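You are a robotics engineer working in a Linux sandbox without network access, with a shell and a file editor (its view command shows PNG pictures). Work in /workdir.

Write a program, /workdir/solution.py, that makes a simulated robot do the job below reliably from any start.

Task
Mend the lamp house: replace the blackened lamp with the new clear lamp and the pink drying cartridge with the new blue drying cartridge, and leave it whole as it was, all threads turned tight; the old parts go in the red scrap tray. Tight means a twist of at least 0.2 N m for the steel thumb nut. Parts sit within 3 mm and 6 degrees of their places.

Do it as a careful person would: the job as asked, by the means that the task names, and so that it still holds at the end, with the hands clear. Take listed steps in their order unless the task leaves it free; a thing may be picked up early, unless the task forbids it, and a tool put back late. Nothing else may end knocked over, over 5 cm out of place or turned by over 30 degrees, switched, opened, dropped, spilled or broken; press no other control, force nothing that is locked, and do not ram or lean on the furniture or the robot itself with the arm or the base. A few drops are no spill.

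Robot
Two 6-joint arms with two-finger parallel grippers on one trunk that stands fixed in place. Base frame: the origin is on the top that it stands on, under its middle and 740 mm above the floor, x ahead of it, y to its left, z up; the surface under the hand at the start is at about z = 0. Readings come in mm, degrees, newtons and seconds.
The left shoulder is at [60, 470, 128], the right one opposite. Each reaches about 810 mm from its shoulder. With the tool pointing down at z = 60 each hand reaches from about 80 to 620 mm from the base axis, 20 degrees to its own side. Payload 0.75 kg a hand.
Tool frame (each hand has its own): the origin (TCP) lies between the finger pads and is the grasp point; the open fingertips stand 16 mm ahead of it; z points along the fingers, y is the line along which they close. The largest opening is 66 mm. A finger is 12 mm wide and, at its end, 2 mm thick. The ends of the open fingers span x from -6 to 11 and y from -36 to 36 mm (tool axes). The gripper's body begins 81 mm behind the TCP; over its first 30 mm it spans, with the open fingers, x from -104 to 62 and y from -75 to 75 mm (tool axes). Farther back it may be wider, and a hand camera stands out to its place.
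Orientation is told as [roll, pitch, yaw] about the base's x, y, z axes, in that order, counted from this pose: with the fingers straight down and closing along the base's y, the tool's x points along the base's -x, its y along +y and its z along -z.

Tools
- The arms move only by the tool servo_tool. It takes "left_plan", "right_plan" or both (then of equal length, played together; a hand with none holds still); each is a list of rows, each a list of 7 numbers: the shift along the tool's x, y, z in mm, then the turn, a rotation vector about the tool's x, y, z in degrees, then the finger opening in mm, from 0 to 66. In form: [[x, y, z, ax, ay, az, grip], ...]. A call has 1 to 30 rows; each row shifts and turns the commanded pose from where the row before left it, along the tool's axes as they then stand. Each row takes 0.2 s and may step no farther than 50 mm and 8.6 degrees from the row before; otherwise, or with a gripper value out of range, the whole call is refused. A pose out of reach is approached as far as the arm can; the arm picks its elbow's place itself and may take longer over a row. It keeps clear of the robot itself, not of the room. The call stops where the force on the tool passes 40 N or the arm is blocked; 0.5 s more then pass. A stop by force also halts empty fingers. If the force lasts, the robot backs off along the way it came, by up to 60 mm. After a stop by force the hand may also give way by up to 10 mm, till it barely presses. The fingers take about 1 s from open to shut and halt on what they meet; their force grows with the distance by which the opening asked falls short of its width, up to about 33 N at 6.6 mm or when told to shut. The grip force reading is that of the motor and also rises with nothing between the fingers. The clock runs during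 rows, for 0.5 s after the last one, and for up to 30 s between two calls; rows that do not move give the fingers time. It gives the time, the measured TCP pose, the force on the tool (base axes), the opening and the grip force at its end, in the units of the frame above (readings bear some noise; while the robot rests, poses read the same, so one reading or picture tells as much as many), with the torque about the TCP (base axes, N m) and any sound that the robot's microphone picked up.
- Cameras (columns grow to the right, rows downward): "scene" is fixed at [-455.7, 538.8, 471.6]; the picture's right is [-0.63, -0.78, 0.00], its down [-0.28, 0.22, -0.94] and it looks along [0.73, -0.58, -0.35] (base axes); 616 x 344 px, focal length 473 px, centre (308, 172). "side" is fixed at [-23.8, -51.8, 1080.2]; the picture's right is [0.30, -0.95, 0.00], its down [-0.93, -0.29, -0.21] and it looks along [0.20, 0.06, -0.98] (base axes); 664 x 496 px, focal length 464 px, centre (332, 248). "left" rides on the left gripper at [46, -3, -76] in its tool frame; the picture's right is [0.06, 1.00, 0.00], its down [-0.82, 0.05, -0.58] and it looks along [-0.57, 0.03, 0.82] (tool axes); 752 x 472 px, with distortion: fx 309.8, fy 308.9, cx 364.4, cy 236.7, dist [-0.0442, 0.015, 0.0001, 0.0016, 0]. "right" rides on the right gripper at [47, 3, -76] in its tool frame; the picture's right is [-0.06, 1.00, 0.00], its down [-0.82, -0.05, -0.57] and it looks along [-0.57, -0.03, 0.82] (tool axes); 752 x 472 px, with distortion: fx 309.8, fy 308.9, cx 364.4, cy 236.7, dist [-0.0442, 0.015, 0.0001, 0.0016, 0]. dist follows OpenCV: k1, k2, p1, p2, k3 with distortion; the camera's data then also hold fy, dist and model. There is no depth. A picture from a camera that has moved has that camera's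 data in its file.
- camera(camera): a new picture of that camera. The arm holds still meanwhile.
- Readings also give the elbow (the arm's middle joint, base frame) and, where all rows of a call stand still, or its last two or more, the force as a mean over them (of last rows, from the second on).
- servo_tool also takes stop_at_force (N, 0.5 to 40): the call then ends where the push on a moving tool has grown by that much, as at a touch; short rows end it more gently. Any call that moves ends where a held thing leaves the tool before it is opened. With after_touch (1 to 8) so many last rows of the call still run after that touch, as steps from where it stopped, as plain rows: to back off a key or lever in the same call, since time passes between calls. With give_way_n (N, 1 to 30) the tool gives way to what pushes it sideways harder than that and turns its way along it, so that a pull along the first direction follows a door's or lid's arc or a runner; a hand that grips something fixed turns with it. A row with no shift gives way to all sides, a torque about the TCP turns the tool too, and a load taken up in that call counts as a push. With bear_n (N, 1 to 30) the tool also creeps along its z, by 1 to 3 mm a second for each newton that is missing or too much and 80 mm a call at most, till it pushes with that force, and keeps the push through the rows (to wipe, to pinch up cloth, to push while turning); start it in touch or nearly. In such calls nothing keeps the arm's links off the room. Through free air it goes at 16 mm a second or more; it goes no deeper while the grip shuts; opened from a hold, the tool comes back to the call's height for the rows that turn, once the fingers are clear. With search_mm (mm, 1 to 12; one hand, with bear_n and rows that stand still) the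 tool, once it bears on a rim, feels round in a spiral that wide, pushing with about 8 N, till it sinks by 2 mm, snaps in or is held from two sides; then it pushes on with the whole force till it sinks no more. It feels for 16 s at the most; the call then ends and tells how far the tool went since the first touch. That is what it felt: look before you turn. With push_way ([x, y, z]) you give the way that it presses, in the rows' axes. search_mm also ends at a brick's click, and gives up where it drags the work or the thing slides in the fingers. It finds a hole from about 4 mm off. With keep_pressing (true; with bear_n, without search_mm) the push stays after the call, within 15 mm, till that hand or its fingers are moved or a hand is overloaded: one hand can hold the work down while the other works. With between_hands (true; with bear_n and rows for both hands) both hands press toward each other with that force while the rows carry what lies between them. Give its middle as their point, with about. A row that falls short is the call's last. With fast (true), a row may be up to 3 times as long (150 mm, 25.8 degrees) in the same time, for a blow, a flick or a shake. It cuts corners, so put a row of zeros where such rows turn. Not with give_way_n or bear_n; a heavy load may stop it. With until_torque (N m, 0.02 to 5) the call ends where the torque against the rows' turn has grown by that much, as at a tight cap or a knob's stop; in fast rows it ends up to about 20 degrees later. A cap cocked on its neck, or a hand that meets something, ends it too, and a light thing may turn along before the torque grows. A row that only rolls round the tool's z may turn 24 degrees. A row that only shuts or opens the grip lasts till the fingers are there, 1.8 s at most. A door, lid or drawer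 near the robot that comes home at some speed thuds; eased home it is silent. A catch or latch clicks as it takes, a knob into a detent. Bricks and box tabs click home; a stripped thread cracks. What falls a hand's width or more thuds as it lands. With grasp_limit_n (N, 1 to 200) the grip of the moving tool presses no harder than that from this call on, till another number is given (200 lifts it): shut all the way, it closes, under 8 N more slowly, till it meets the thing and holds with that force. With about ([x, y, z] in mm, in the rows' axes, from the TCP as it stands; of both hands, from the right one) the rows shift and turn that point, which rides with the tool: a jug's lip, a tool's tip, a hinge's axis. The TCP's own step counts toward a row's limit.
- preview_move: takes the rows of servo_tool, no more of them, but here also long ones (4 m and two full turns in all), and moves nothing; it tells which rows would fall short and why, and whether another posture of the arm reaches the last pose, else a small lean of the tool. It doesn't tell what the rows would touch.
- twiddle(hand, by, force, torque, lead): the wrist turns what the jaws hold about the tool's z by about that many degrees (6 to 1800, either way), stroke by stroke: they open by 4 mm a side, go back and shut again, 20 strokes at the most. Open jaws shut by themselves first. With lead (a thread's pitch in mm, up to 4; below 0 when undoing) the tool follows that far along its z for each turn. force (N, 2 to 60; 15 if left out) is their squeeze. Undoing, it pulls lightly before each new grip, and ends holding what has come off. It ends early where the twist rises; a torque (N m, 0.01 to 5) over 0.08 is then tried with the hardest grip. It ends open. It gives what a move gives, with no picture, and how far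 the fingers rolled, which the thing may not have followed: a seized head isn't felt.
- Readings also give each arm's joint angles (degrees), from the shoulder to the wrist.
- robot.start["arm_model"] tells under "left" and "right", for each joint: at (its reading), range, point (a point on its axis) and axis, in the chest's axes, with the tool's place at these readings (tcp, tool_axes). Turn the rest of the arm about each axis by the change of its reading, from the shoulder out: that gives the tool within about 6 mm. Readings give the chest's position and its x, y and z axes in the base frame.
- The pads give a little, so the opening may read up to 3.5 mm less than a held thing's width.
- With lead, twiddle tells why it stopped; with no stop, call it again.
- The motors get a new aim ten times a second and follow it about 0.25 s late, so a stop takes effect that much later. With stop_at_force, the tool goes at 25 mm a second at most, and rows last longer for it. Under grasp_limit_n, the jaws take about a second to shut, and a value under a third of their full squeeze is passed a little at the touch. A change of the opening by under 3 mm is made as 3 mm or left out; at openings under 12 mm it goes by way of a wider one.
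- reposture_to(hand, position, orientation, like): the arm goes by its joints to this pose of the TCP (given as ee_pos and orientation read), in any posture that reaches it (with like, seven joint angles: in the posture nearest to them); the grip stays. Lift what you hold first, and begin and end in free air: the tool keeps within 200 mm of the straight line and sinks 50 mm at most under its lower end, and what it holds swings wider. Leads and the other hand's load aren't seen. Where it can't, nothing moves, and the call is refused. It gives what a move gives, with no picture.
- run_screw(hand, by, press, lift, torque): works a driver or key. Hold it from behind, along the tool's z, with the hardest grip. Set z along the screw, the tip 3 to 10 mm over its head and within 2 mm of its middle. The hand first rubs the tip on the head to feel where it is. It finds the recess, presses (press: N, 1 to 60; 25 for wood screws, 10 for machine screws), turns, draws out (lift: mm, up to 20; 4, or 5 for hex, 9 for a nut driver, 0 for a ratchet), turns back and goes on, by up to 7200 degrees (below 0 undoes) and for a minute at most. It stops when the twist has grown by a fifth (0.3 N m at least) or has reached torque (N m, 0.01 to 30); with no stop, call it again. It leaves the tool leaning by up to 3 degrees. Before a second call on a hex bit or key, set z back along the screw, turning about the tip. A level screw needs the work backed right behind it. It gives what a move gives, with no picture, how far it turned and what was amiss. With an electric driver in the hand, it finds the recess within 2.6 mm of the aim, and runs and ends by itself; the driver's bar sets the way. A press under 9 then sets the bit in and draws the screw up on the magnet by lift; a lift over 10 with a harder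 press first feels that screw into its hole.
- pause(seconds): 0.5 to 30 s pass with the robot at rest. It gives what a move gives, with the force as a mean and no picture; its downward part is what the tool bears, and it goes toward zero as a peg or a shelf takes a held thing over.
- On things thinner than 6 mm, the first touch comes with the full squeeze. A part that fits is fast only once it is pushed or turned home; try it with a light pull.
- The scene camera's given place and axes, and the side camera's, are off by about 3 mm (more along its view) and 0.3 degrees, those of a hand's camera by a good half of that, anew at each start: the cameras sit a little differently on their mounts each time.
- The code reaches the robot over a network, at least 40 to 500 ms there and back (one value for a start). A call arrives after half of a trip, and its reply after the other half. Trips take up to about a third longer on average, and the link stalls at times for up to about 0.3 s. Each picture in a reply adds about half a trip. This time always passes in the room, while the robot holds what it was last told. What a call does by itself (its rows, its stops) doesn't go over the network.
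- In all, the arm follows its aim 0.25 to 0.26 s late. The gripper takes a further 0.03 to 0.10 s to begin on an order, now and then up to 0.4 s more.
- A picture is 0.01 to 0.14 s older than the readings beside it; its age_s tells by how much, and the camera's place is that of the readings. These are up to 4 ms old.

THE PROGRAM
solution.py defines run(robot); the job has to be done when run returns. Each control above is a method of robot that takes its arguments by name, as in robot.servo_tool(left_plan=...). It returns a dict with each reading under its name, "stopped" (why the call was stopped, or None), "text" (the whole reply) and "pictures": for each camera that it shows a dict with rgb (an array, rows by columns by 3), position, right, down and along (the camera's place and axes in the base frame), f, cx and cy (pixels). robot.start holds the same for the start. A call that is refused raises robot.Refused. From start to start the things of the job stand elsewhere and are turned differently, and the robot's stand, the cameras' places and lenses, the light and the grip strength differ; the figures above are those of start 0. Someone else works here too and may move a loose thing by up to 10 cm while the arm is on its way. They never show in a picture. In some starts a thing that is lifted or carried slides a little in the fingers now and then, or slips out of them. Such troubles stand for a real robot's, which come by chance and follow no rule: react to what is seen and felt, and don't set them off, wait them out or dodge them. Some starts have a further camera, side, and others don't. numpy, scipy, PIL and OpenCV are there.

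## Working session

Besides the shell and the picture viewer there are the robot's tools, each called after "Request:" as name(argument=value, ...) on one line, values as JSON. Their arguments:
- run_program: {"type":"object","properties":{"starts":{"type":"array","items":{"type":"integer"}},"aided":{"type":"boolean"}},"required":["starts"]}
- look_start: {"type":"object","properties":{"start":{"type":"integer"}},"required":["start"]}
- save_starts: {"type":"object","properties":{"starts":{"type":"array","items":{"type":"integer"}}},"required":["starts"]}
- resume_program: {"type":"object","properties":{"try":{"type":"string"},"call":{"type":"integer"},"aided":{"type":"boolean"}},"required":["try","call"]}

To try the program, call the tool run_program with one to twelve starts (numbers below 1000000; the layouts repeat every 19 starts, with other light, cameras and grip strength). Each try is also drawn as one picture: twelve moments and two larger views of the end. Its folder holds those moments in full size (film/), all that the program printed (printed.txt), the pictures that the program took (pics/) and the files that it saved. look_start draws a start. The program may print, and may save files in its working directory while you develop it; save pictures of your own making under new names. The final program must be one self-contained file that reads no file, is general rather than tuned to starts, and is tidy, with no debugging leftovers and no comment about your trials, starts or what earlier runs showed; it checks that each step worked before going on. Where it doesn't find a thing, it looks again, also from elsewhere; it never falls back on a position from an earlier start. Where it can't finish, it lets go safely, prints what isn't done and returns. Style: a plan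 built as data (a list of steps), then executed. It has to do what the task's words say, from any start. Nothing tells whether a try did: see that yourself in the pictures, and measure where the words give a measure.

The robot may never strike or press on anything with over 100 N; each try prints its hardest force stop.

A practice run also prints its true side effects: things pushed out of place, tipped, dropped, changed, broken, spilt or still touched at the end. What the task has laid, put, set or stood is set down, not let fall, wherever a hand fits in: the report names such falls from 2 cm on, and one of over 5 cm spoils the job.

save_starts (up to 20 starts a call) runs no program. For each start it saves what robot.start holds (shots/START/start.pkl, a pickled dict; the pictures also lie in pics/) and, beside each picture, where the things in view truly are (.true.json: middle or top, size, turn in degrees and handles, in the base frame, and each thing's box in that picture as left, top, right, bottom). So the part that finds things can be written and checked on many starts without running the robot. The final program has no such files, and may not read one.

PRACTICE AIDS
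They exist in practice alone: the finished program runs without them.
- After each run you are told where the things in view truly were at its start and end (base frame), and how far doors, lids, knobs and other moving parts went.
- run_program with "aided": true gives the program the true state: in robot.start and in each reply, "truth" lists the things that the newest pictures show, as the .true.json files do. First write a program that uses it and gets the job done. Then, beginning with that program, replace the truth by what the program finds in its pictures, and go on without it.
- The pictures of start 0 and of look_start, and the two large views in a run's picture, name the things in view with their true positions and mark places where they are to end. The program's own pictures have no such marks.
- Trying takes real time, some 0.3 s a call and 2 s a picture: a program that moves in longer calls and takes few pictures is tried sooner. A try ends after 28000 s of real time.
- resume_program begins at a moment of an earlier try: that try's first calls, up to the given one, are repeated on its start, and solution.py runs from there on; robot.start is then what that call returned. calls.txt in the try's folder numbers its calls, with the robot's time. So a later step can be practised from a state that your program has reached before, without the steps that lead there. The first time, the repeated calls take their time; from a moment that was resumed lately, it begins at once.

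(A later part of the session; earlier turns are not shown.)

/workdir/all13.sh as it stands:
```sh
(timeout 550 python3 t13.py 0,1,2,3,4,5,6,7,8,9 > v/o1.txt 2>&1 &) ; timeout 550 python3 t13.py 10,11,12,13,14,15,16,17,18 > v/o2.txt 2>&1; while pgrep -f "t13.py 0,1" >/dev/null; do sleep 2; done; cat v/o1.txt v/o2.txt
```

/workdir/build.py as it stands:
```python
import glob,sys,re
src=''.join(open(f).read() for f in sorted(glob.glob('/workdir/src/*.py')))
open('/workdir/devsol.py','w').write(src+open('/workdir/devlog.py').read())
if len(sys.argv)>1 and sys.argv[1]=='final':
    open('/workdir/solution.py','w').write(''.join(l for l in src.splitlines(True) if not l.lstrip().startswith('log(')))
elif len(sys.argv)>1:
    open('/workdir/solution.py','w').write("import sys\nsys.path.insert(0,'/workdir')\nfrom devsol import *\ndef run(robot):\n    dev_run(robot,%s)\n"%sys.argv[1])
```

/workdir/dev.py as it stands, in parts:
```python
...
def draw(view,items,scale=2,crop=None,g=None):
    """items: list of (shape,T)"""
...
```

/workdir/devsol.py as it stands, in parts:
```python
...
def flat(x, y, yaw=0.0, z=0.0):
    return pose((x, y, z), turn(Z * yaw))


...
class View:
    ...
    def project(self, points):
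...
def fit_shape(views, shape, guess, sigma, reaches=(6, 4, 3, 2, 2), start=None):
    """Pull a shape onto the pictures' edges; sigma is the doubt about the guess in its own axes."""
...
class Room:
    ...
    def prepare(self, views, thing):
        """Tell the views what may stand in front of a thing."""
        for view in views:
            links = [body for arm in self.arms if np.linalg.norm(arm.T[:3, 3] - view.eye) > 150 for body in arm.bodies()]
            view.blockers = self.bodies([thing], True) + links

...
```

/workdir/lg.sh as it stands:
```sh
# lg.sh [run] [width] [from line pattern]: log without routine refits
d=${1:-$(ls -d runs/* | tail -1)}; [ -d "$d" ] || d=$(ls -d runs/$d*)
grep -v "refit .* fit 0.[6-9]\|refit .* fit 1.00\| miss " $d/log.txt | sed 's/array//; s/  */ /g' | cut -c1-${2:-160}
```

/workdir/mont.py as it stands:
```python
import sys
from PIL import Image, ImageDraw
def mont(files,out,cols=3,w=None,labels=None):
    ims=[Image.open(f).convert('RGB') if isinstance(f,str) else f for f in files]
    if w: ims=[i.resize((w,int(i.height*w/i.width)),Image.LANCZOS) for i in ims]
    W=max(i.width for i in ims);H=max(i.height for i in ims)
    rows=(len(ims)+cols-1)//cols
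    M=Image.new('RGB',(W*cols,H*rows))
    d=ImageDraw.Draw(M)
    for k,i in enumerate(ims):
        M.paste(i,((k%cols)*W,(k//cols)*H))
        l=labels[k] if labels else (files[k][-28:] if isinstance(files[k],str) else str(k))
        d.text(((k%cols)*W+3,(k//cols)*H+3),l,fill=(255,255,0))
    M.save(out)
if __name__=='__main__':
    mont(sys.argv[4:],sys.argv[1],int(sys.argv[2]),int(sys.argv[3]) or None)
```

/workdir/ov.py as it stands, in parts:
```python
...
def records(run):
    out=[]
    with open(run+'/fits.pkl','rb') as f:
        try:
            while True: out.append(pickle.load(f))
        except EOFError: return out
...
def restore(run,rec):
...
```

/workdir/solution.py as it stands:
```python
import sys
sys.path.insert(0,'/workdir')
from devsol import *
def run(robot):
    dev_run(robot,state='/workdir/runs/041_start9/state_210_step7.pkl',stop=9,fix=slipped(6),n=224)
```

View /workdir/runs/042_start9/film.png

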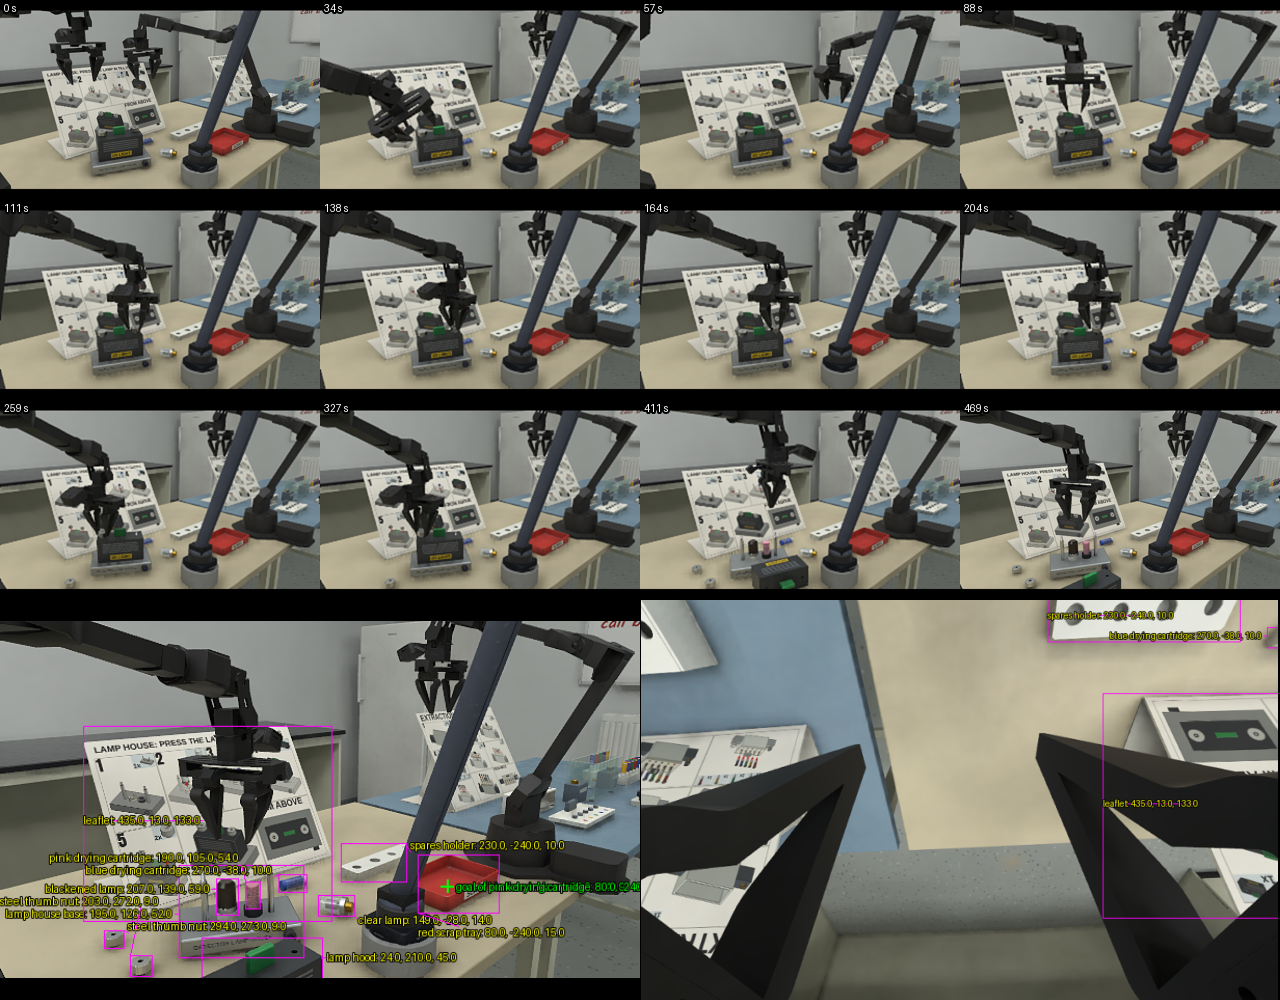

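```bash
cd /workdir && python3 build.py "state='/workdir/runs/041_start13/state_529_step15.pkl',fix=slipped(8),n=542"
```

```text
(no output)
```

Request:
resume_program(try="runs/041_start13", call=542, aided=true)

```text
start 13: the program ran to its end; ended at 1349 s after 176 calls; force stops 1, the hardest at 40 N; side effects: none; picture: runs/043_start13/film.png
truly, at the start (base frame, mm): lamp house base middle [161.0, 2.0, 52.0], turned -73.0 degrees; lamp hood middle [165.0, 4.0, 75.0], turned -73.0 degrees; blue drying cartridge middle [224.0, -126.0, 10.0], turned 175.0 degrees; clear lamp middle [174.0, -196.0, 14.0], turned 149.0 degrees; steel thumb nut middle [151.0, 50.0, 104.0], turned -73.0 degrees; steel thumb nut middle [180.0, -42.0, 104.0], turned -73.0 degrees; lamp scrap top [80.0, -240.0, 4.0], turned -90.0 degrees; leaflet middle [406.0, 65.0, 133.0], turned -80.0 degrees; spares holder middle [230.0, -240.0, 10.0], turned -90.0 degrees; red scrap tray middle [80.0, -240.0, 15.0], turned -90.0 degrees
truly, at the end (base frame, mm): lamp house base middle [161.0, 6.0, 52.0], turned -72.0 degrees; lamp hood middle [166.0, 7.0, 75.0], turned -72.0 degrees; steel thumb nut middle [180.0, -38.0, 104.0], turned 24.0 degrees; steel thumb nut middle [151.0, 53.0, 104.0], turned 58.0 degrees; blackened lamp middle [62.0, -203.0, 18.0], turned 21.0 degrees; pink drying cartridge middle [82.0, -275.0, 14.0], turned 0.0 degrees; lamp scrap top [80.0, -240.0, 4.0], turned -90.0 degrees; spares holder middle [230.0, -241.0, 10.0], turned -90.0 degrees; red scrap tray middle [80.0, -240.0, 15.0], turned -90.0 degrees
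put on and tighten a thumb nut: the thumb nut has moved
DONE
calls 718 wall 325 cpu 23
```

```bash
cd /workdir && bash lg.sh runs/043_start13 170 | grep -v "work\|stroke"
```

```text
[544|] STEP 15 put on and tighten a thumb nut cpu 0 wall 0
[546|602] search thumb nut 0 [335.8 -20.3 143.1] 1.63
[548|604] search thumb nut 0 [245.5 88.2 306. ] 0.82
[548|604] search thumb nut 1 [244.7 92.6 -5.4] 0.83
[548|604] refit thumb nut fit 0.44/67 [-0.4 2.2 -3.8] [-5. -0.1 -0. ] @[232.2 91.5 12.3]
[548|604] search thumb nut 2 [245.5 88.2 126. ] 0.82
[550|606] plan thumb nut left g0 c0.0->[181. -37. 97.]H 0.85
[552|608] refit thumb nut fit 0.52/77 [ 0.2 -0.9 -3.9] [-0. 0. 0.] @[240.7 89.1 -3.9]
[552|608] HITCH the thumb nut has moved
[554|610] plan thumb nut left g135 c1.2->[143. 206. 13.] 27.88
[557|613] refit thumb nut fit 0.42/73 [-2.7 0.2 -3. ] [-0.1 -0.1 0. ] @[239.9 91.4 -3. ]
[557|613] refit lamp house fit 0.50/65 [0.2 0.7 1.2] [ 0. -0.3 -0.8] @[165.4 7.7 1.2]
[557|613] approach 1.34 10.29
[559|615] refit thumb nut fit 0.34/60 [-1.9 1.5 -3.6] [0. 0. 0.] @[240.4 91.1 -3.6]
[561|617] refit thumb nut fit 0.44/77 [-1.3 0.8 -2.7] [ 0. -0.1 0. ] @[240.8 89.5 -2.7]
[571|627] refit thumb nut fit 0.42/74 [-3.2 1.5 -3. ] [ 0. -0.1 -0. ] @[240.7 89.1 -3. ]
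[581|637] refit thumb nut fit 0.41/72 [-2.8 1.2 -2.9] [ 0. -0.1 -0. ] @[240.6 88.8 -2.9]
[582|637] grip thumb nut 24.60
[584|640] in hand thumb nut fit 0.57/69 [-0. 0. -0.5] [0. 0.1 0. ] @[232.4 92.8 46.8] T:err[-2.7 0.1 -0.6] tilt 177.6/179
[587|644] in hand thumb nut fit 0.49/59 [-0. 0.1 0.3] [ 0. -2.5 0. ] @[143.3 204. 58.6] T:err[-4.3 0.2 -1.7] tilt 92.2/91
[592|644] set down thumb nut -0.96 p[140.1 205.1 17. ] w24.3 F[ 0. -0.6 1.6] M[0.11, 0.01, 0.08] 
[596|653] refit thumb nut fit 0.57/89 [ 1.4 0.1 -0.1] [ 0. -0.2 0. ] @[141.7 205.9 14.1] T:err[-4.9 0.2 1.1] tilt 90.2/90
[598|655] plan thumb nut left g45 c0.5->[150. 210. 0.] 12.78
[601|658] refit thumb nut fit 0.53/92 [-2. -0.5 0.2] [ 0.6 -0.1 0. ] @[141.7 206.4 10.7] T:err[-5. 0.8 -2.4] tilt 90.1/90
[601|658] approach 38.95 10.26
[607|663] grip thumb nut 24.30
[609|666] in hand thumb nut fit 0.66/82 [-0. -0.1 0.3] [-0. -0.6 0. ] @[140.2 207.5 54.8] T:err[-5.5 0.8 -2.2] tilt 90.5/90
[612|669] in hand thumb nut fit 0.83/102 [0. 0.1 0.2] [-0. 1. -0.] @[151.3 210.7 44.5] T:err[-6.6 1.7 -1. ] tilt 0.8/0
[617|669] set down thumb nut -0.89 p[155.4 208.6 18.7] w24.3 F[ 1.2 -0.2 4.9] M[0.11, -0.02, 0.01] 
[621|678] refit thumb nut fit 0.48/73 [ 1.1 0.3 -3.4] [-0.1 0. -0. ] @[149.6 210.4 20.4] T:err[-7.4 1.4 2.9] tilt 179.9/0
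[623|680] plan thumb nut left g0 c0.0->[181. -37. 97.]H 4.54
[626|683] refit thumb nut fit 0.45/78 [-4.3 -1. -2.9] [ 0. -0. -0.] @[153. 208.5 19.9] T:err[-4. -0.5 2.4] tilt 180.0/0
[626|683] approach 29.50 16.68
[628|685] refit thumb nut fit 0.47/80 [-0.3 -0.6 -3.1] [ 0. 0.1 -0. ] @[152.9 208.3 20.1] T:err[-4.1 -0.7 2.6] tilt 179.9/0
[631|688] refit thumb nut fit 0.52/89 [-0.1 -0.5 -3.2] [-0.1 0. -0. ] @[152.6 208.4 20.2] T:err[-4.4 -0.6 2.7] tilt 179.9/0
[632|688] grip thumb nut 24.30
[634|691] in hand thumb nut fit 0.75/74 [0.3 0. 0. ] [ 0. -0.7 0. ] @[150.8 211.5 42.5] T:err[-4.2 0.6 -1. ] tilt 0.7/1
[636|693] in hand thumb nut fit 0.83/81 [-0.3 -0. 0.5] [0. 1.1 0. ] @[185.5 -37. 130.5] T:err[-0.5 2.1 1. ] tilt 0.7/1
[638|695] in hand thumb nut fit 0.87/87 [ 0.2 0. -0.2] [ 0. -0.4 0. ] @[181.1 -37.2 123.6] T:err[0.1 1.6 0.1] tilt 0.8/0
[652|709] mark mount
[657|709] tug 0.06 p[179. -34.7 123.4] w24.3 F[-1.4 3.8 -6.4] M[-0.24, 0.03, 0.09] 
[663|720] grip thumb nut 24.30
[669|726] grip thumb nut 24.30
[678|735] grip thumb nut 24.30
[688|745] grip thumb nut 24.30
[698|756] grip thumb nut 24.30
[704|762] grip thumb nut 24.30
[705|762] ! stopped in row 27 (left hand): the torque grew by the amount asked
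[714|772] grip thumb nut 24.30
[715|772] ! stopped in row 3 (left hand): the torque grew by the amount asked
[717|772] STEP 16 put the lamp house back cpu 23 wall 321
[717|772] STEP 17 take the hands clear cpu 23 wall 321
```

```bash
cd /workdir; grep -c "force" runs/043_start13/log.txt runs/041_start13/log.txt; grep "force" runs/041_start13/log.txt | cut -c1-200; python3 build.py ""
```

```text
runs/043_start13/log.txt:0
runs/041_start13/log.txt:1
[420|460] !  stopped in row 5 (left hand): the force on the tool passed its limit at 40 N (the readings are from after the 
```

Request:
run_program(starts=[56,57,41,42,43,46,48,44,47,51,39,40], aided=true)

```text
start 56: the program ran to its end; ended at 1144 s after 645 calls; force stops 0; side effects: none; picture: runs/044_start56/film.png
truly, at the start (base frame, mm): lamp house base middle [136.0, 196.0, 52.0], turned -44.0 degrees; lamp hood middle [139.0, 199.0, 75.0], turned -44.0 degrees; blue drying cartridge middle [70.0, -67.0, 10.0], turned 89.0 degrees; clear lamp middle [291.0, -225.0, 14.0], turned -87.0 degrees; steel thumb nut middle [105.0, 233.0, 104.0], turned -44.0 degrees; steel thumb nut middle [174.0, 166.0, 104.0], turned -44.0 degrees; lamp scrap top [30.0, -240.0, 4.0], turned -90.0 degrees; spares holder middle [180.0, -240.0, 10.0], turned -90.0 degrees; leaflet middle [405.0, 114.0, 133.0], turned -84.0 degrees; leaflet middle [389.0, -890.0, 133.0], turned -90.0 degrees
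truly, at the end (base frame, mm): lamp house base middle [141.0, 205.0, 52.0], turned -39.0 degrees; lamp hood middle [144.0, 209.0, 75.0], turned -39.0 degrees; steel thumb nut middle [182.0, 178.0, 104.0], turned 38.0 degrees; steel thumb nut middle [107.0, 239.0, 104.0], turned 29.0 degrees; blackened lamp middle [15.0, -193.0, 18.0], turned -23.0 degrees; pink drying cartridge middle [30.0, -267.0, 14.0], turned -2.0 degrees; lamp scrap top [30.0, -232.0, 4.0], turned -92.0 degrees; spares holder middle [180.0, -240.0, 10.0], turned -90.0 degrees; leaflet middle [405.0, 114.0, 133.0], turned -84.0 degrees; red scrap tray middle [30.0, -232.0, 15.0], turned -92.0 degrees
put on and tighten a thumb nut: a thumb nut does not take the thread
DONE
calls 645 wall 1374 cpu 94

start 57: the program ran to its end; ended at 1244 s after 687 calls; force stops 0; side effects: none; picture: runs/044_start57/film.png
truly, at the start (base frame, mm): lamp house base middle [140.0, 173.0, 52.0], turned -88.0 degrees; lamp hood middle [145.0, 173.0, 75.0], turned -88.0 degrees; blue drying cartridge middle [168.0, -30.0, 10.0], turned 14.0 degrees; clear lamp middle [237.0, -293.0, 14.0], turned 1.0 degrees; steel thumb nut middle [144.0, 221.0, 104.0], turned -88.0 degrees; steel thumb nut middle [147.0, 125.0, 104.0], turned -88.0 degrees; lamp scrap top [30.0, -240.0, 4.0], turned -90.0 degrees; spares holder middle [189.0, -295.0, 10.0], turned -63.0 degrees; leaflet middle [405.0, 113.0, 133.0], turned -78.0 degrees; leaflet middle [389.0, -890.0, 133.0], turned -90.0 degrees
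truly, at the end (base frame, mm): lamp house base middle [136.0, 184.0, 52.0], turned -91.0 degrees; lamp hood middle [141.0, 184.0, 75.0], turned -91.0 degrees; steel thumb nut middle [140.0, 136.0, 104.0], turned -3.0 degrees; steel thumb nut middle [142.0, 232.0, 104.0], turned 135.0 degrees; blackened lamp middle [34.0, -275.0, 18.0], turned 9.0 degrees; pink drying cartridge middle [8.0, -188.0, 14.0], turned 59.0 degrees; lamp scrap top [30.0, -240.0, 4.0], turned -90.0 degrees; spares holder middle [186.0, -296.0, 10.0], turned -65.0 degrees; leaflet middle [405.0, 113.0, 133.0], turned -78.0 degrees; red scrap tray middle [30.0, -240.0, 15.0], turned -90.0 degrees
DONE
calls 687 wall 1447 cpu 96

start 41: the program ran to its end; ended at 1166 s after 624 calls; force stops 0; side effects: none; picture: runs/044_start41/film.png
truly, at the start (base frame, mm): lamp house base middle [175.0, 71.0, 52.0], turned -64.0 degrees; lamp hood middle [180.0, 73.0, 75.0], turned -64.0 degrees; blue drying cartridge middle [257.0, -110.0, 10.0], turned 161.0 degrees; clear lamp middle [175.0, -81.0, 14.0], turned 24.0 degrees; steel thumb nut middle [159.0, 117.0, 104.0], turned -64.0 degrees; steel thumb nut middle [201.0, 30.0, 104.0], turned -64.0 degrees; lamp scrap top [30.0, -240.0, 4.0], turned -90.0 degrees; leaflet middle [404.0, 73.0, 133.0], turned -89.0 degrees; spares holder middle [180.0, -240.0, 10.0], turned -90.0 degrees; red scrap tray middle [30.0, -240.0, 15.0], turned -90.0 degrees
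truly, at the end (base frame, mm): lamp house base middle [174.0, 77.0, 52.0], turned -64.0 degrees; lamp hood middle [179.0, 79.0, 75.0], turned -64.0 degrees; steel thumb nut middle [199.0, 36.0, 104.0], turned 31.0 degrees; steel thumb nut middle [158.0, 122.0, 104.0], turned 42.0 degrees; blackened lamp middle [45.0, -207.0, 18.0], turned 158.0 degrees; pink drying cartridge middle [32.0, -275.0, 14.0], turned 0.0 degrees; lamp scrap top [30.0, -240.0, 4.0], turned -90.0 degrees; spares holder middle [180.0, -240.0, 10.0], turned -90.0 degrees; red scrap tray middle [30.0, -240.0, 15.0], turned -90.0 degrees
take off the hood: the left arm was stopped: stopped in row 11 (left hand): the held thing left the tool; the commanded pose is now the measured one
put on and tighten a thumb nut: the thumb nut is not where it was
DONE
calls 624 wall 1434 cpu 136

start 42: the program ran to its end; ended at 1138 s after 630 calls; force stops 0; side effects: none; picture: runs/044_start42/film.png
truly, at the start (base frame, mm): lamp house base middle [169.0, 72.0, 52.0], turned -130.0 degrees; lamp hood middle [173.0, 68.0, 75.0], turned -130.0 degrees; blue drying cartridge middle [177.0, -67.0, 10.0], turned 171.0 degrees; clear lamp middle [243.0, -100.0, 14.0], turned 44.0 degrees; steel thumb nut middle [204.0, 105.0, 104.0], turned -130.0 degrees; steel thumb nut middle [142.0, 32.0, 104.0], turned -130.0 degrees; lamp scrap top [30.0, -240.0, 4.0], turned -90.0 degrees; leaflet middle [423.0, 37.0, 133.0], turned -97.0 degrees; spares holder middle [180.0, -240.0, 10.0], turned -90.0 degrees; red scrap tray middle [30.0, -240.0, 15.0], turned -90.0 degrees
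truly, at the end (base frame, mm): lamp house base middle [151.0, 88.0, 52.0], turned -137.0 degrees; lamp hood middle [154.0, 84.0, 75.0], turned -137.0 degrees; steel thumb nut middle [120.0, 51.0, 104.0], turned -72.0 degrees; steel thumb nut middle [190.0, 117.0, 104.0], turned -87.0 degrees; blackened lamp middle [24.0, -275.0, 18.0], turned 170.0 degrees; pink drying cartridge middle [31.0, -204.0, 14.0], turned 180.0 degrees; lamp scrap top [30.0, -240.0, 4.0], turned -90.0 degrees; spares holder middle [180.0, -240.0, 10.0], turned -90.0 degrees; red scrap tray middle [30.0, -240.0, 15.0], turned -90.0 degrees
DONE
calls 630 wall 1328 cpu 86

start 43: the program ran to its end; ended at 1272 s after 709 calls; force stops 0; side effects: none; picture: runs/044_start43/film.png
truly, at the start (base frame, mm): lamp house base middle [167.0, 101.0, 52.0], turned -129.0 degrees; lamp hood middle [170.0, 98.0, 75.0], turned -129.0 degrees; blue drying cartridge middle [127.0, -155.0, 10.0], turned 87.0 degrees; clear lamp middle [276.0, -67.0, 14.0], turned 124.0 degrees; steel thumb nut middle [201.0, 135.0, 104.0], turned -129.0 degrees; steel thumb nut middle [141.0, 60.0, 104.0], turned -129.0 degrees; lamp scrap top [30.0, -240.0, 4.0], turned -90.0 degrees; leaflet middle [431.0, -30.0, 133.0], turned -87.0 degrees; spares holder middle [180.0, -240.0, 10.0], turned -90.0 degrees; red scrap tray middle [30.0, -240.0, 15.0], turned -90.0 degrees
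truly, at the end (base frame, mm): lamp house base middle [144.0, 126.0, 52.0], turned -142.0 degrees; lamp hood middle [148.0, 122.0, 75.0], turned -142.0 degrees; steel thumb nut middle [110.0, 93.0, 104.0], turned -39.0 degrees; steel thumb nut middle [185.0, 152.0, 104.0], turned -11.0 degrees; blackened lamp middle [1.0, -186.0, 18.0], turned -36.0 degrees; pink drying cartridge middle [24.0, -268.0, 14.0], turned 178.0 degrees; lamp scrap top [27.0, -233.0, 4.0], turned -92.0 degrees; spares holder middle [180.0, -240.0, 10.0], turned -90.0 degrees
DONE
calls 709 wall 1534 cpu 98

start 46: the program ran to its end; ended at 204 s after 37 calls; force stops 0; side effects: none; picture: runs/044_start46/film.png
truly, at the start (base frame, mm): lamp house base middle [45.0, 164.0, 52.0], turned -49.0 degrees; lamp hood middle [48.0, 167.0, 75.0], turned -49.0 degrees; blue drying cartridge middle [129.0, 3.0, 10.0], turned -142.0 degrees; clear lamp middle [290.0, 19.0, 14.0], turned 14.0 degrees; steel thumb nut middle [17.0, 203.0, 104.0], turned -49.0 degrees; steel thumb nut middle [80.0, 131.0, 104.0], turned -49.0 degrees; lamp scrap top [30.0, -240.0, 4.0], turned -90.0 degrees; spares holder middle [180.0, -240.0, 10.0], turned -90.0 degrees; leaflet middle [434.0, 50.0, 133.0], turned -90.0 degrees; leaflet middle [389.0, -890.0, 133.0], turned -90.0 degrees
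truly, at the end (base frame, mm): lamp house base middle [45.0, 164.0, 52.0], turned -49.0 degrees; lamp hood middle [48.0, 167.0, 75.0], turned -49.0 degrees; blue drying cartridge middle [129.0, 3.0, 10.0], turned -142.0 degrees; clear lamp middle [290.0, 19.0, 14.0], turned 14.0 degrees; steel thumb nut middle [17.0, 203.0, 104.0], turned -49.0 degrees; steel thumb nut middle [80.0, 131.0, 104.0], turned -49.0 degrees; lamp scrap top [30.0, -240.0, 4.0], turned -90.0 degrees; leaflet middle [434.0, 50.0, 133.0], turned -90.0 degrees; spares holder middle [180.0, -240.0, 10.0], turned -90.0 degrees; red scrap tray middle [30.0, -240.0, 15.0], turned -90.0 degrees
find the things: no free way for the left arm
find the things: no free way for the left arm
find the things: no free way for the left arm
find the things: no free way for the left arm
find the things: no free way for the left arm
find the things: no free way for the left arm
find the things: no free way for the left arm
find the things: no free way for the left arm
FAILED 1 find the things
calls 37 wall 400 cpu 175

start 48: the program ran to its end; ended at 990 s after 499 calls; force stops 0; side effects: none; picture: runs/044_start48/film.png
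truly, at the start (base frame, mm): lamp house base middle [59.0, 188.0, 52.0], turned -100.0 degrees; lamp hood middle [64.0, 187.0, 75.0], turned -100.0 degrees; blue drying cartridge middle [158.0, 32.0, 10.0], turned -149.0 degrees; clear lamp middle [342.0, -182.0, 14.0], turned 7.0 degrees; steel thumb nut middle [72.0, 234.0, 104.0], turned -100.0 degrees; steel thumb nut middle [55.0, 140.0, 104.0], turned -100.0 degrees; lamp scrap top [30.0, -240.0, 4.0], turned -90.0 degrees; leaflet middle [367.0, 124.0, 133.0], turned -106.0 degrees; spares holder middle [180.0, -240.0, 10.0], turned -90.0 degrees; leaflet middle [389.0, -890.0, 133.0], turned -90.0 degrees
truly, at the end (base frame, mm): lamp house base middle [58.0, 189.0, 52.0], turned -101.0 degrees; lamp hood middle [63.0, 188.0, 75.0], turned -101.0 degrees; steel thumb nut middle [-32.0, 300.0, 9.0], turned -168.0 degrees; steel thumb nut middle [-33.0, 239.0, 9.0], turned 144.0 degrees; blackened lamp middle [27.0, -269.0, 18.0], turned 171.0 degrees; pink drying cartridge middle [7.0, -195.0, 14.0], turned -31.0 degrees; lamp scrap top [30.0, -234.0, 4.0], turned -91.0 degrees; spares holder middle [180.0, -240.0, 10.0], turned -90.0 degrees; leaflet middle [367.0, 124.0, 133.0], turned -106.0 degrees; red scrap tray middle [30.0, -234.0, 15.0], turned -91.0 degrees
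take off a thumb nut: the thumb nut has moved
take off a thumb nut: the thumb nut has moved
put on and tighten a thumb nut: the thumb nut has moved
put on and tighten a thumb nut: the thumb nut has moved
put on and tighten a thumb nut: the thumb nut has moved
put on and tighten a thumb nut: the thumb nut has moved
put on and tighten a thumb nut: the thumb nut has moved
put on and tighten a thumb nut: the thumb nut has moved
put on and tighten a thumb nut: the thumb nut has moved
put on and tighten a thumb nut: the thumb nut has moved
FAILED 14 put on and tighten a thumb nut
calls 499 wall 1137 cpu 113

start 44: the program ran to its end; ended at 1214 s after 625 calls; force stops 0; side effects: none; picture: runs/044_start44/film.png
truly, at the start (base frame, mm): lamp house base middle [139.0, 7.0, 52.0], turned 74.0 degrees; lamp hood middle [134.0, 8.0, 75.0], turned 74.0 degrees; blue drying cartridge middle [74.0, -135.0, 10.0], turned -136.0 degrees; clear lamp middle [-105.0, 161.0, 14.0], turned 116.0 degrees; steel thumb nut middle [121.0, -38.0, 104.0], turned 74.0 degrees; steel thumb nut middle [148.0, 54.0, 104.0], turned 74.0 degrees; lamp scrap top [170.0, 240.0, 4.0], turned 90.0 degrees; red scrap tray middle [170.0, 240.0, 15.0], turned 90.0 degrees; spares holder middle [20.0, 240.0, 10.0], turned 90.0 degrees
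truly, at the end (base frame, mm): lamp house base middle [139.0, 6.0, 52.0], turned 74.0 degrees; lamp hood middle [135.0, 7.0, 75.0], turned 74.0 degrees; steel thumb nut middle [121.0, -39.0, 104.0], turned -172.0 degrees; steel thumb nut middle [148.0, 53.0, 104.0], turned -148.0 degrees; blackened lamp middle [186.0, 276.0, 18.0], turned 159.0 degrees; pink drying cartridge middle [151.0, 187.0, 14.0], turned 121.0 degrees; lamp scrap top [170.0, 240.0, 4.0], turned 90.0 degrees; red scrap tray middle [170.0, 240.0, 15.0], turned 90.0 degrees
DONE
calls 625 wall 1387 cpu 85

start 47: the program ran to its end; ended at 1221 s after 669 calls; force stops 1, the hardest at 40 N; side effects: none; picture: runs/044_start47/film.png
truly, at the start (base frame, mm): lamp house base middle [212.0, 113.0, 52.0], turned -113.0 degrees; lamp hood middle [217.0, 111.0, 75.0], turned -113.0 degrees; blue drying cartridge middle [270.0, -38.0, 10.0], turned -99.0 degrees; clear lamp middle [149.0, -28.0, 14.0], turned 108.0 degrees; steel thumb nut middle [235.0, 155.0, 104.0], turned -113.0 degrees; steel thumb nut middle [198.0, 67.0, 104.0], turned -113.0 degrees; lamp scrap top [80.0, -240.0, 4.0], turned -90.0 degrees; leaflet middle [435.0, 13.0, 133.0], turned -92.0 degrees; spares holder middle [230.0, -240.0, 10.0], turned -90.0 degrees; red scrap tray middle [80.0, -240.0, 15.0], turned -90.0 degrees
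truly, at the end (base frame, mm): lamp house base middle [184.0, 111.0, 52.0], turned -128.0 degrees; lamp hood middle [188.0, 107.0, 75.0], turned -128.0 degrees; steel thumb nut middle [158.0, 69.0, 104.0], turned -65.0 degrees; steel thumb nut middle [217.0, 146.0, 104.0], turned -12.0 degrees; blackened lamp middle [83.0, -202.0, 18.0], turned -170.0 degrees; pink drying cartridge middle [82.0, -278.0, 14.0], turned -1.0 degrees; lamp scrap top [80.0, -240.0, 4.0], turned -90.0 degrees; spares holder middle [230.0, -240.0, 10.0], turned -90.0 degrees; red scrap tray middle [80.0, -240.0, 15.0], turned -90.0 degrees
put the pink cartridge in the tray: the right arm was stopped: stopped in row 6 (right hand): the force on the tool passed its limit at 40 N (the readings are from after the stop); the commanded pose is now the measured one
DONE
calls 669 wall 1423 cpu 91

start 51: the program ran to its end; ended at 1303 s after 672 calls; force stops 0; side effects: none; picture: runs/044_start51/film.png
truly, at the start (base frame, mm): lamp house base middle [161.0, 2.0, 52.0], turned -73.0 degrees; lamp hood middle [165.0, 4.0, 75.0], turned -73.0 degrees; blue drying cartridge middle [224.0, -126.0, 10.0], turned 175.0 degrees; clear lamp middle [174.0, -196.0, 14.0], turned 149.0 degrees; steel thumb nut middle [151.0, 50.0, 104.0], turned -73.0 degrees; steel thumb nut middle [180.0, -42.0, 104.0], turned -73.0 degrees; lamp scrap top [80.0, -240.0, 4.0], turned -90.0 degrees; leaflet middle [406.0, 65.0, 133.0], turned -80.0 degrees; spares holder middle [230.0, -240.0, 10.0], turned -90.0 degrees; red scrap tray middle [80.0, -240.0, 15.0], turned -90.0 degrees
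truly, at the end (base frame, mm): lamp house base middle [158.0, 10.0, 52.0], turned -74.0 degrees; lamp hood middle [163.0, 11.0, 75.0], turned -74.0 degrees; steel thumb nut middle [175.0, -34.0, 104.0], turned 16.0 degrees; steel thumb nut middle [150.0, 58.0, 104.0], turned 32.0 degrees; blackened lamp middle [65.0, -206.0, 18.0], turned 20.0 degrees; pink drying cartridge middle [77.0, -276.0, 14.0], turned -180.0 degrees; lamp scrap top [80.0, -240.0, 4.0], turned -90.0 degrees; spares holder middle [229.0, -244.0, 10.0], turned -90.0 degrees; red scrap tray middle [80.0, -240.0, 15.0], turned -90.0 degrees
DONE
calls 672 wall 1443 cpu 91

start 39: the program ran to its end; ended at 1394 s after 683 calls; force stops 0; side effects: none; picture: runs/044_start39/film.png
truly, at the start (base frame, mm): lamp house base middle [185.0, 109.0, 52.0], turned -24.0 degrees; lamp hood middle [188.0, 114.0, 75.0], turned -24.0 degrees; blue drying cartridge middle [63.0, -77.0, 10.0], turned -68.0 degrees; clear lamp middle [159.0, -95.0, 14.0], turned 153.0 degrees; steel thumb nut middle [144.0, 133.0, 104.0], turned -24.0 degrees; steel thumb nut middle [231.0, 95.0, 104.0], turned -24.0 degrees; lamp scrap top [80.0, -240.0, 4.0], turned -90.0 degrees; leaflet middle [437.0, -71.0, 133.0], turned -88.0 degrees; spares holder middle [230.0, -240.0, 10.0], turned -90.0 degrees; red scrap tray middle [80.0, -240.0, 15.0], turned -90.0 degrees
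truly, at the end (base frame, mm): lamp house base middle [199.0, 135.0, 52.0], turned -10.0 degrees; lamp hood middle [200.0, 139.0, 75.0], turned -10.0 degrees; steel thumb nut middle [247.0, 132.0, 104.0], turned 139.0 degrees; steel thumb nut middle [153.0, 148.0, 104.0], turned 36.0 degrees; blackened lamp middle [76.0, -188.0, 18.0], turned 172.0 degrees; pink drying cartridge middle [80.0, -263.0, 14.0], turned 1.0 degrees; lamp scrap top [79.0, -228.0, 4.0], turned -89.0 degrees; spares holder middle [230.0, -240.0, 10.0], turned -90.0 degrees; red scrap tray middle [79.0, -228.0, 15.0], turned -89.0 degrees
put the lamp house back: the lamp house is not where it was
DONE
calls 683 wall 1563 cpu 105

start 40: the program ran to its end; ended at 1324 s after 665 calls; force stops 0; side effects: none; picture: runs/044_start40/film.png
truly, at the start (base frame, mm): lamp house base middle [127.0, 194.0, 52.0], turned -101.0 degrees; lamp hood middle [131.0, 193.0, 75.0], turned -101.0 degrees; blue drying cartridge middle [107.0, 38.0, 10.0], turned -1.0 degrees; clear lamp middle [90.0, -118.0, 14.0], turned -124.0 degrees; steel thumb nut middle [140.0, 240.0, 104.0], turned -101.0 degrees; steel thumb nut middle [123.0, 146.0, 104.0], turned -101.0 degrees; lamp scrap top [30.0, -240.0, 4.0], turned -90.0 degrees; spares holder middle [180.0, -240.0, 10.0], turned -90.0 degrees; leaflet middle [378.0, -68.0, 133.0], turned -88.0 degrees; leaflet middle [389.0, -890.0, 133.0], turned -90.0 degrees
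truly, at the end (base frame, mm): lamp house base middle [125.0, 198.0, 52.0], turned -102.0 degrees; lamp hood middle [130.0, 196.0, 75.0], turned -102.0 degrees; steel thumb nut middle [119.0, 150.0, 104.0], turned -2.0 degrees; steel thumb nut middle [140.0, 244.0, 104.0], turned -39.0 degrees; blackened lamp middle [26.0, -277.0, 18.0], turned 171.0 degrees; pink drying cartridge middle [28.0, -203.0, 14.0], turned 91.0 degrees; lamp scrap top [30.0, -240.0, 4.0], turned -90.0 degrees; spares holder middle [180.0, -240.0, 10.0], turned -90.0 degrees; red scrap tray middle [30.0, -240.0, 15.0], turned -90.0 degrees
fit the blue cartridge: the blue cartridge has moved
DONE
calls 665 wall 1460 cpu 100
```

```bash
cd /workdir; ls runs/044_start46/pics | head -20 | tr '\n' ' '; bash lg.sh runs/044_start46 150 | head -30; echo; sed -n '/STEP 14/,$p' runs/044_start48/log.txt | sed 's/  */ /g' | cut -c1-150 | head -30
```

```text
000_left.json 000_left.png 000_right.json 000_right.png 000_scene.json 000_scene.png 000_side.json 000_side.png 003_left.json 003_left.png 007_right.json 007_right.png 008_scene.json 008_scene.png 009_side.json 009_side.png 012_left.json 012_left.png 013_scene.json 013_scene.png [0|] STEP 0 raise the hands cpu 0 wall 0
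[6|007] STEP 1 find the things cpu 0 wall 6
[8|009] search leaflet 0 [441.8 55. 268.4] 0.51
[8|009] search tray 0 [ 22.5 -247.4 86. ] 0.58
[8|009] search lamp house 0 [ 47.8 171.7 134.6] 0.64
[8|009] search holder 0 [ 179.2 -231.1 87.6] 0.40
[8|009] search blue cartridge 1 [135.8 9.8 44.9] 0.74
[8|009] search clear lamp 1 [296.2 30.1 297.4] 0.57
[10|012] search tray 0 [ 12.4 -231.7 93.8] 0.83
[10|012] sight left tray fit 0.98/232 [-2.6 1.3 -1.9] [0.6 1.3 0.7] @[ 2.3 -254.4 -1.9]
[10|012] errors [ 1.4 -0.9 -0.8 1. 1.9 0. -0.1 -0.1] [ 0. -0. -0. 0. 0. 0. -0. 0.]
[10|012] sight left lamp house fit 0.83/255 [ 9.1 -7.8 10.6] [ 1.1 -1. 0.7] @[ 45.2 181.7 10.6]
[10|012] errors [ 0.2 -1. 0.9 1.1 -0.7 -0.6 -0.1 0.1] [ 0. -0. -0. 0. 0. -0. 0. -0.]
[10|012] HITCH no free way for the left arm
[12|014] search leaflet 0 [432. 54. 272.] 0.54
[12|014] search tray 0 [ 22.5 -247.4 86. ] 0.58
[12|014] search lamp house 0 [ 47.8 171.7 134.6] 0.74
[12|014] search holder 0 [ 182.7 -236.3 93.9] 0.37
[12|014] search blue cartridge 1 [135.8 9.8 44.9] 0.76
[12|014] search clear lamp 1 [299.3 32.7 305.2] 0.57
[14|017] sight left tray fit 0.95/224 [-12.3 4. -5.2] [-0.9 1. 0.2] @[ 23.2 -250.9 -5.1]
[14|017] errors [ 0.6 -1. 1. 0.9 -0.7 -0.4 -0.1 0.1] [ 0. 0. 0. 0. -0. -0. -0. -0.]
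[14|017] sight left lamp house fit 0.83/271 [0.1 0.4 1.8] [ 1.1 -0. 0. ] @[ 47.3 172.6 1.8]
[14|017] errors [ 0.4 -1.1 1. 1. -0.8 -0.4 -0.1 0.1] [-0. -0. 0. -0. -0. 0. -0. -0.]
[14|017] HITCH no free way for the left arm
[16|019] search leaflet 0 [441.8 55. 268.4] 0.54
[16|019] search tray 0 [ 21.3 -247.1 88.4] 0.58
[16|019] search lamp house 0 [ 48.2 172.1 133.8] 0.77
[16|019] search holder 0 [ 179.5 -231.8 86.6] 0.40
[16|019] search blue cartridge 1 [135.8 9.8 44.9] 0.75

[458|499] STEP 14 put on and tighten a thumb nut cpu 90 wall 1053
[460|501] plan thumb nut left g0 c0.0->[ 73. 234. 95.]H 4.65
[462|503] refit thumb nut fit 0.22/33 [-1.6 2. 0.4] [-0. -0. -0.] @[-33.9 237.8 0.4] T:err[-0.9 -1.2 -0.1] tilt 0.0/0
[462|503] refit thumb nut fit 0.50/86 [ 3.7 1.4 -2.7] [-0.1 0. -0. ] @[-32.1 239. 19.7] T:err[ 1. -0. 2.2] tilt 179.9/0
[462|503] HITCH the thumb nut has moved
[464|505] plan thumb nut left g135 c1.2->[210. 278. 13.] 27.82
[467|508] refit thumb nut fit 0.52/91 [-2.7 -0.4 -1.4] [ 0.1 -0. -0. ] @[-29.5 240.1 -1.4] T:err[ 3.5 1.1 -1.9] tilt 0.1/0
[467|508] refit thumb nut fit 0.48/73 [ 3.4 -0.5 -2.7] [-0. -0. -0.] @[-28.9 240.3 19.7] T:err[4.1 1.3 2.2] tilt 180.0/0
[467|508] refit lamp house fit 0.73/118 [-1.4 0.3 -0.5] [-0. 0.1 0.2] @[ 65. 188.6 -0.5]
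[467|508] refit thumb nut fit 0.49/65 [-2.7 0.9 -1.3] [ 0.1 -0. -0. ] @[-28.6 301.9 -1.3] T:err[ 3.4 1.9 -1.8] tilt 0.1/0
[467|508] refit thumb nut fit 0.62/49 [ 4.2 1.2 -2.5] [ 0. -0. -0.] @[-27.6 303. 19.5] T:err[4.4 3. 2. ] tilt 180.0/0
[467|508] approach 17.87 13.16
[469|510] refit thumb nut fit 0.63/110 [ 0.8 -0. -1.6] [ 0.1 0.2 -0. ] @[-29.7 240.2 -1.6] T:err[ 3.3 1.2 -2.1] tilt 0.3/0
[469|510] refit thumb nut fit 0.57/87 [-0.4 -0.1 -2.7] [-0. -0.1 -0. ] @[-29.3 240.3 19.7] T:err[3.7 1.3 2.2] tilt 179.9/0
[472|513] refit thumb nut fit 0.70/123 [ 1.2 0.2 -1.2] [ 0.2 0.3 -0. ] @[-30.4 239.8 -1.2] T:err[ 2.5 0.8 -1.7] tilt 0.3/0
[472|513] refit thumb nut fit 0.50/76 [-0.2 0.3 -3.1] [ 0.2 -0.2 -0. ] @[-29.5 239.9 20.1] T:err[3.5 1. 2.6] tilt 179.7/0
[472|513] HITCH the thumb nut has moved
[474|515] plan thumb nut left g0 c0.0->[ 74. 236. 96.]H 8.68
[477|518] refit thumb nut fit 0.43/64 [ 1.9 0.5 -1.4] [ 0. -0.1 0. ] @[-32.1 238.8 -1.4] T:err[ 0.9 -0.2 -1.9] tilt 0.1/0
[477|518] refit thumb nut fit 0.51/87 [-2.2 0.6 -2.3] [-0.1 0.1 -0. ] @[-32.4 238.6 19.3] T:err[ 0.6 -0.4 1.8] tilt 179.9/0
[477|518] HITCH the thumb nut has moved
[479|520] plan thumb nut left g135 c0.5->[206. 353. 13.] 34.22
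[481|522] refit thumb nut fit 0.93/140 [-1.4 -0.5 -1.3] [-0.1 0.3 0. ] @[-31.2 239.5 -1.3] T:err[ 1.8 0.5 -1.8] tilt 0.3/0
[481|522] refit thumb nut fit 0.52/89 [ 1.7 -0.7 -2.4] [-0. 0. -0.] @[-30.9 239.8 19.4] T:err[2.1 0.8 1.9] tilt 180.0/0
[481|522] HITCH the thumb nut has moved
[483|524] plan thumb nut left g0 c0.0->[ 74. 236. 96.]H 12.66
[485|526] refit thumb nut fit 0.37/55 [ 0.7 0.3 -1.1] [-0. -0.1 0. ] @[-31.9 238.9 -1.1] T:err[ 1.1 -0.1 -1.6] tilt 0.1/0
[485|526] refit thumb nut fit 0.47/81 [-1.2 0.4 -2.2] [ 0. 0. -0.] @[-32.3 238.8 19.2] T:err[ 0.7 -0.2 1.7] tilt 180.0/0
[485|526] HITCH the thumb nut has moved
[487|528] plan thumb nut left g135 c1.2->[210. 278. 13.] 39.82
```

```bash
cd /workdir && cat > /tmp/nv.py <<'E'
import sys; sys.path.insert(0,'/workdir')
from ov import *
run=glob.glob('runs/%s*'%sys.argv[1])[0]; recs=records(run); ims=[]
for p in sys.argv[2:]:
    rec=[r for r in recs if int(r['pic'])==int(p) and r['name']=='thumb nut'][0]
    job,arm,view,thing=restore(run,rec); job.room.prepare([view],thing)
    c=view.project(rec['fit'][:3,3]+Z*8).astype(int); row=[]
    f=fit_shape([view],thing.shape,flat(*rec['guess'][:2,3]),(5,5,2,.7,.7,4),start=rec['fit'])
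    for items in ([],[(thing.shape,f.T)]):
        im=np.array(dev.draw(view,items,scale=4)); im=np.pad(im,((200,200),(200,200),(0,0)))
        row.append(im[c[1]*4+40:c[1]*4+360,c[0]*4+40:c[0]*4+360])
    ims.append(np.vstack(row))
cv2.imwrite('v/a.png',np.hstack(ims)[...,::-1])
E
python3 /tmp/nv.py 044_start48 503 508 518 522
```

```text
(no output)
```

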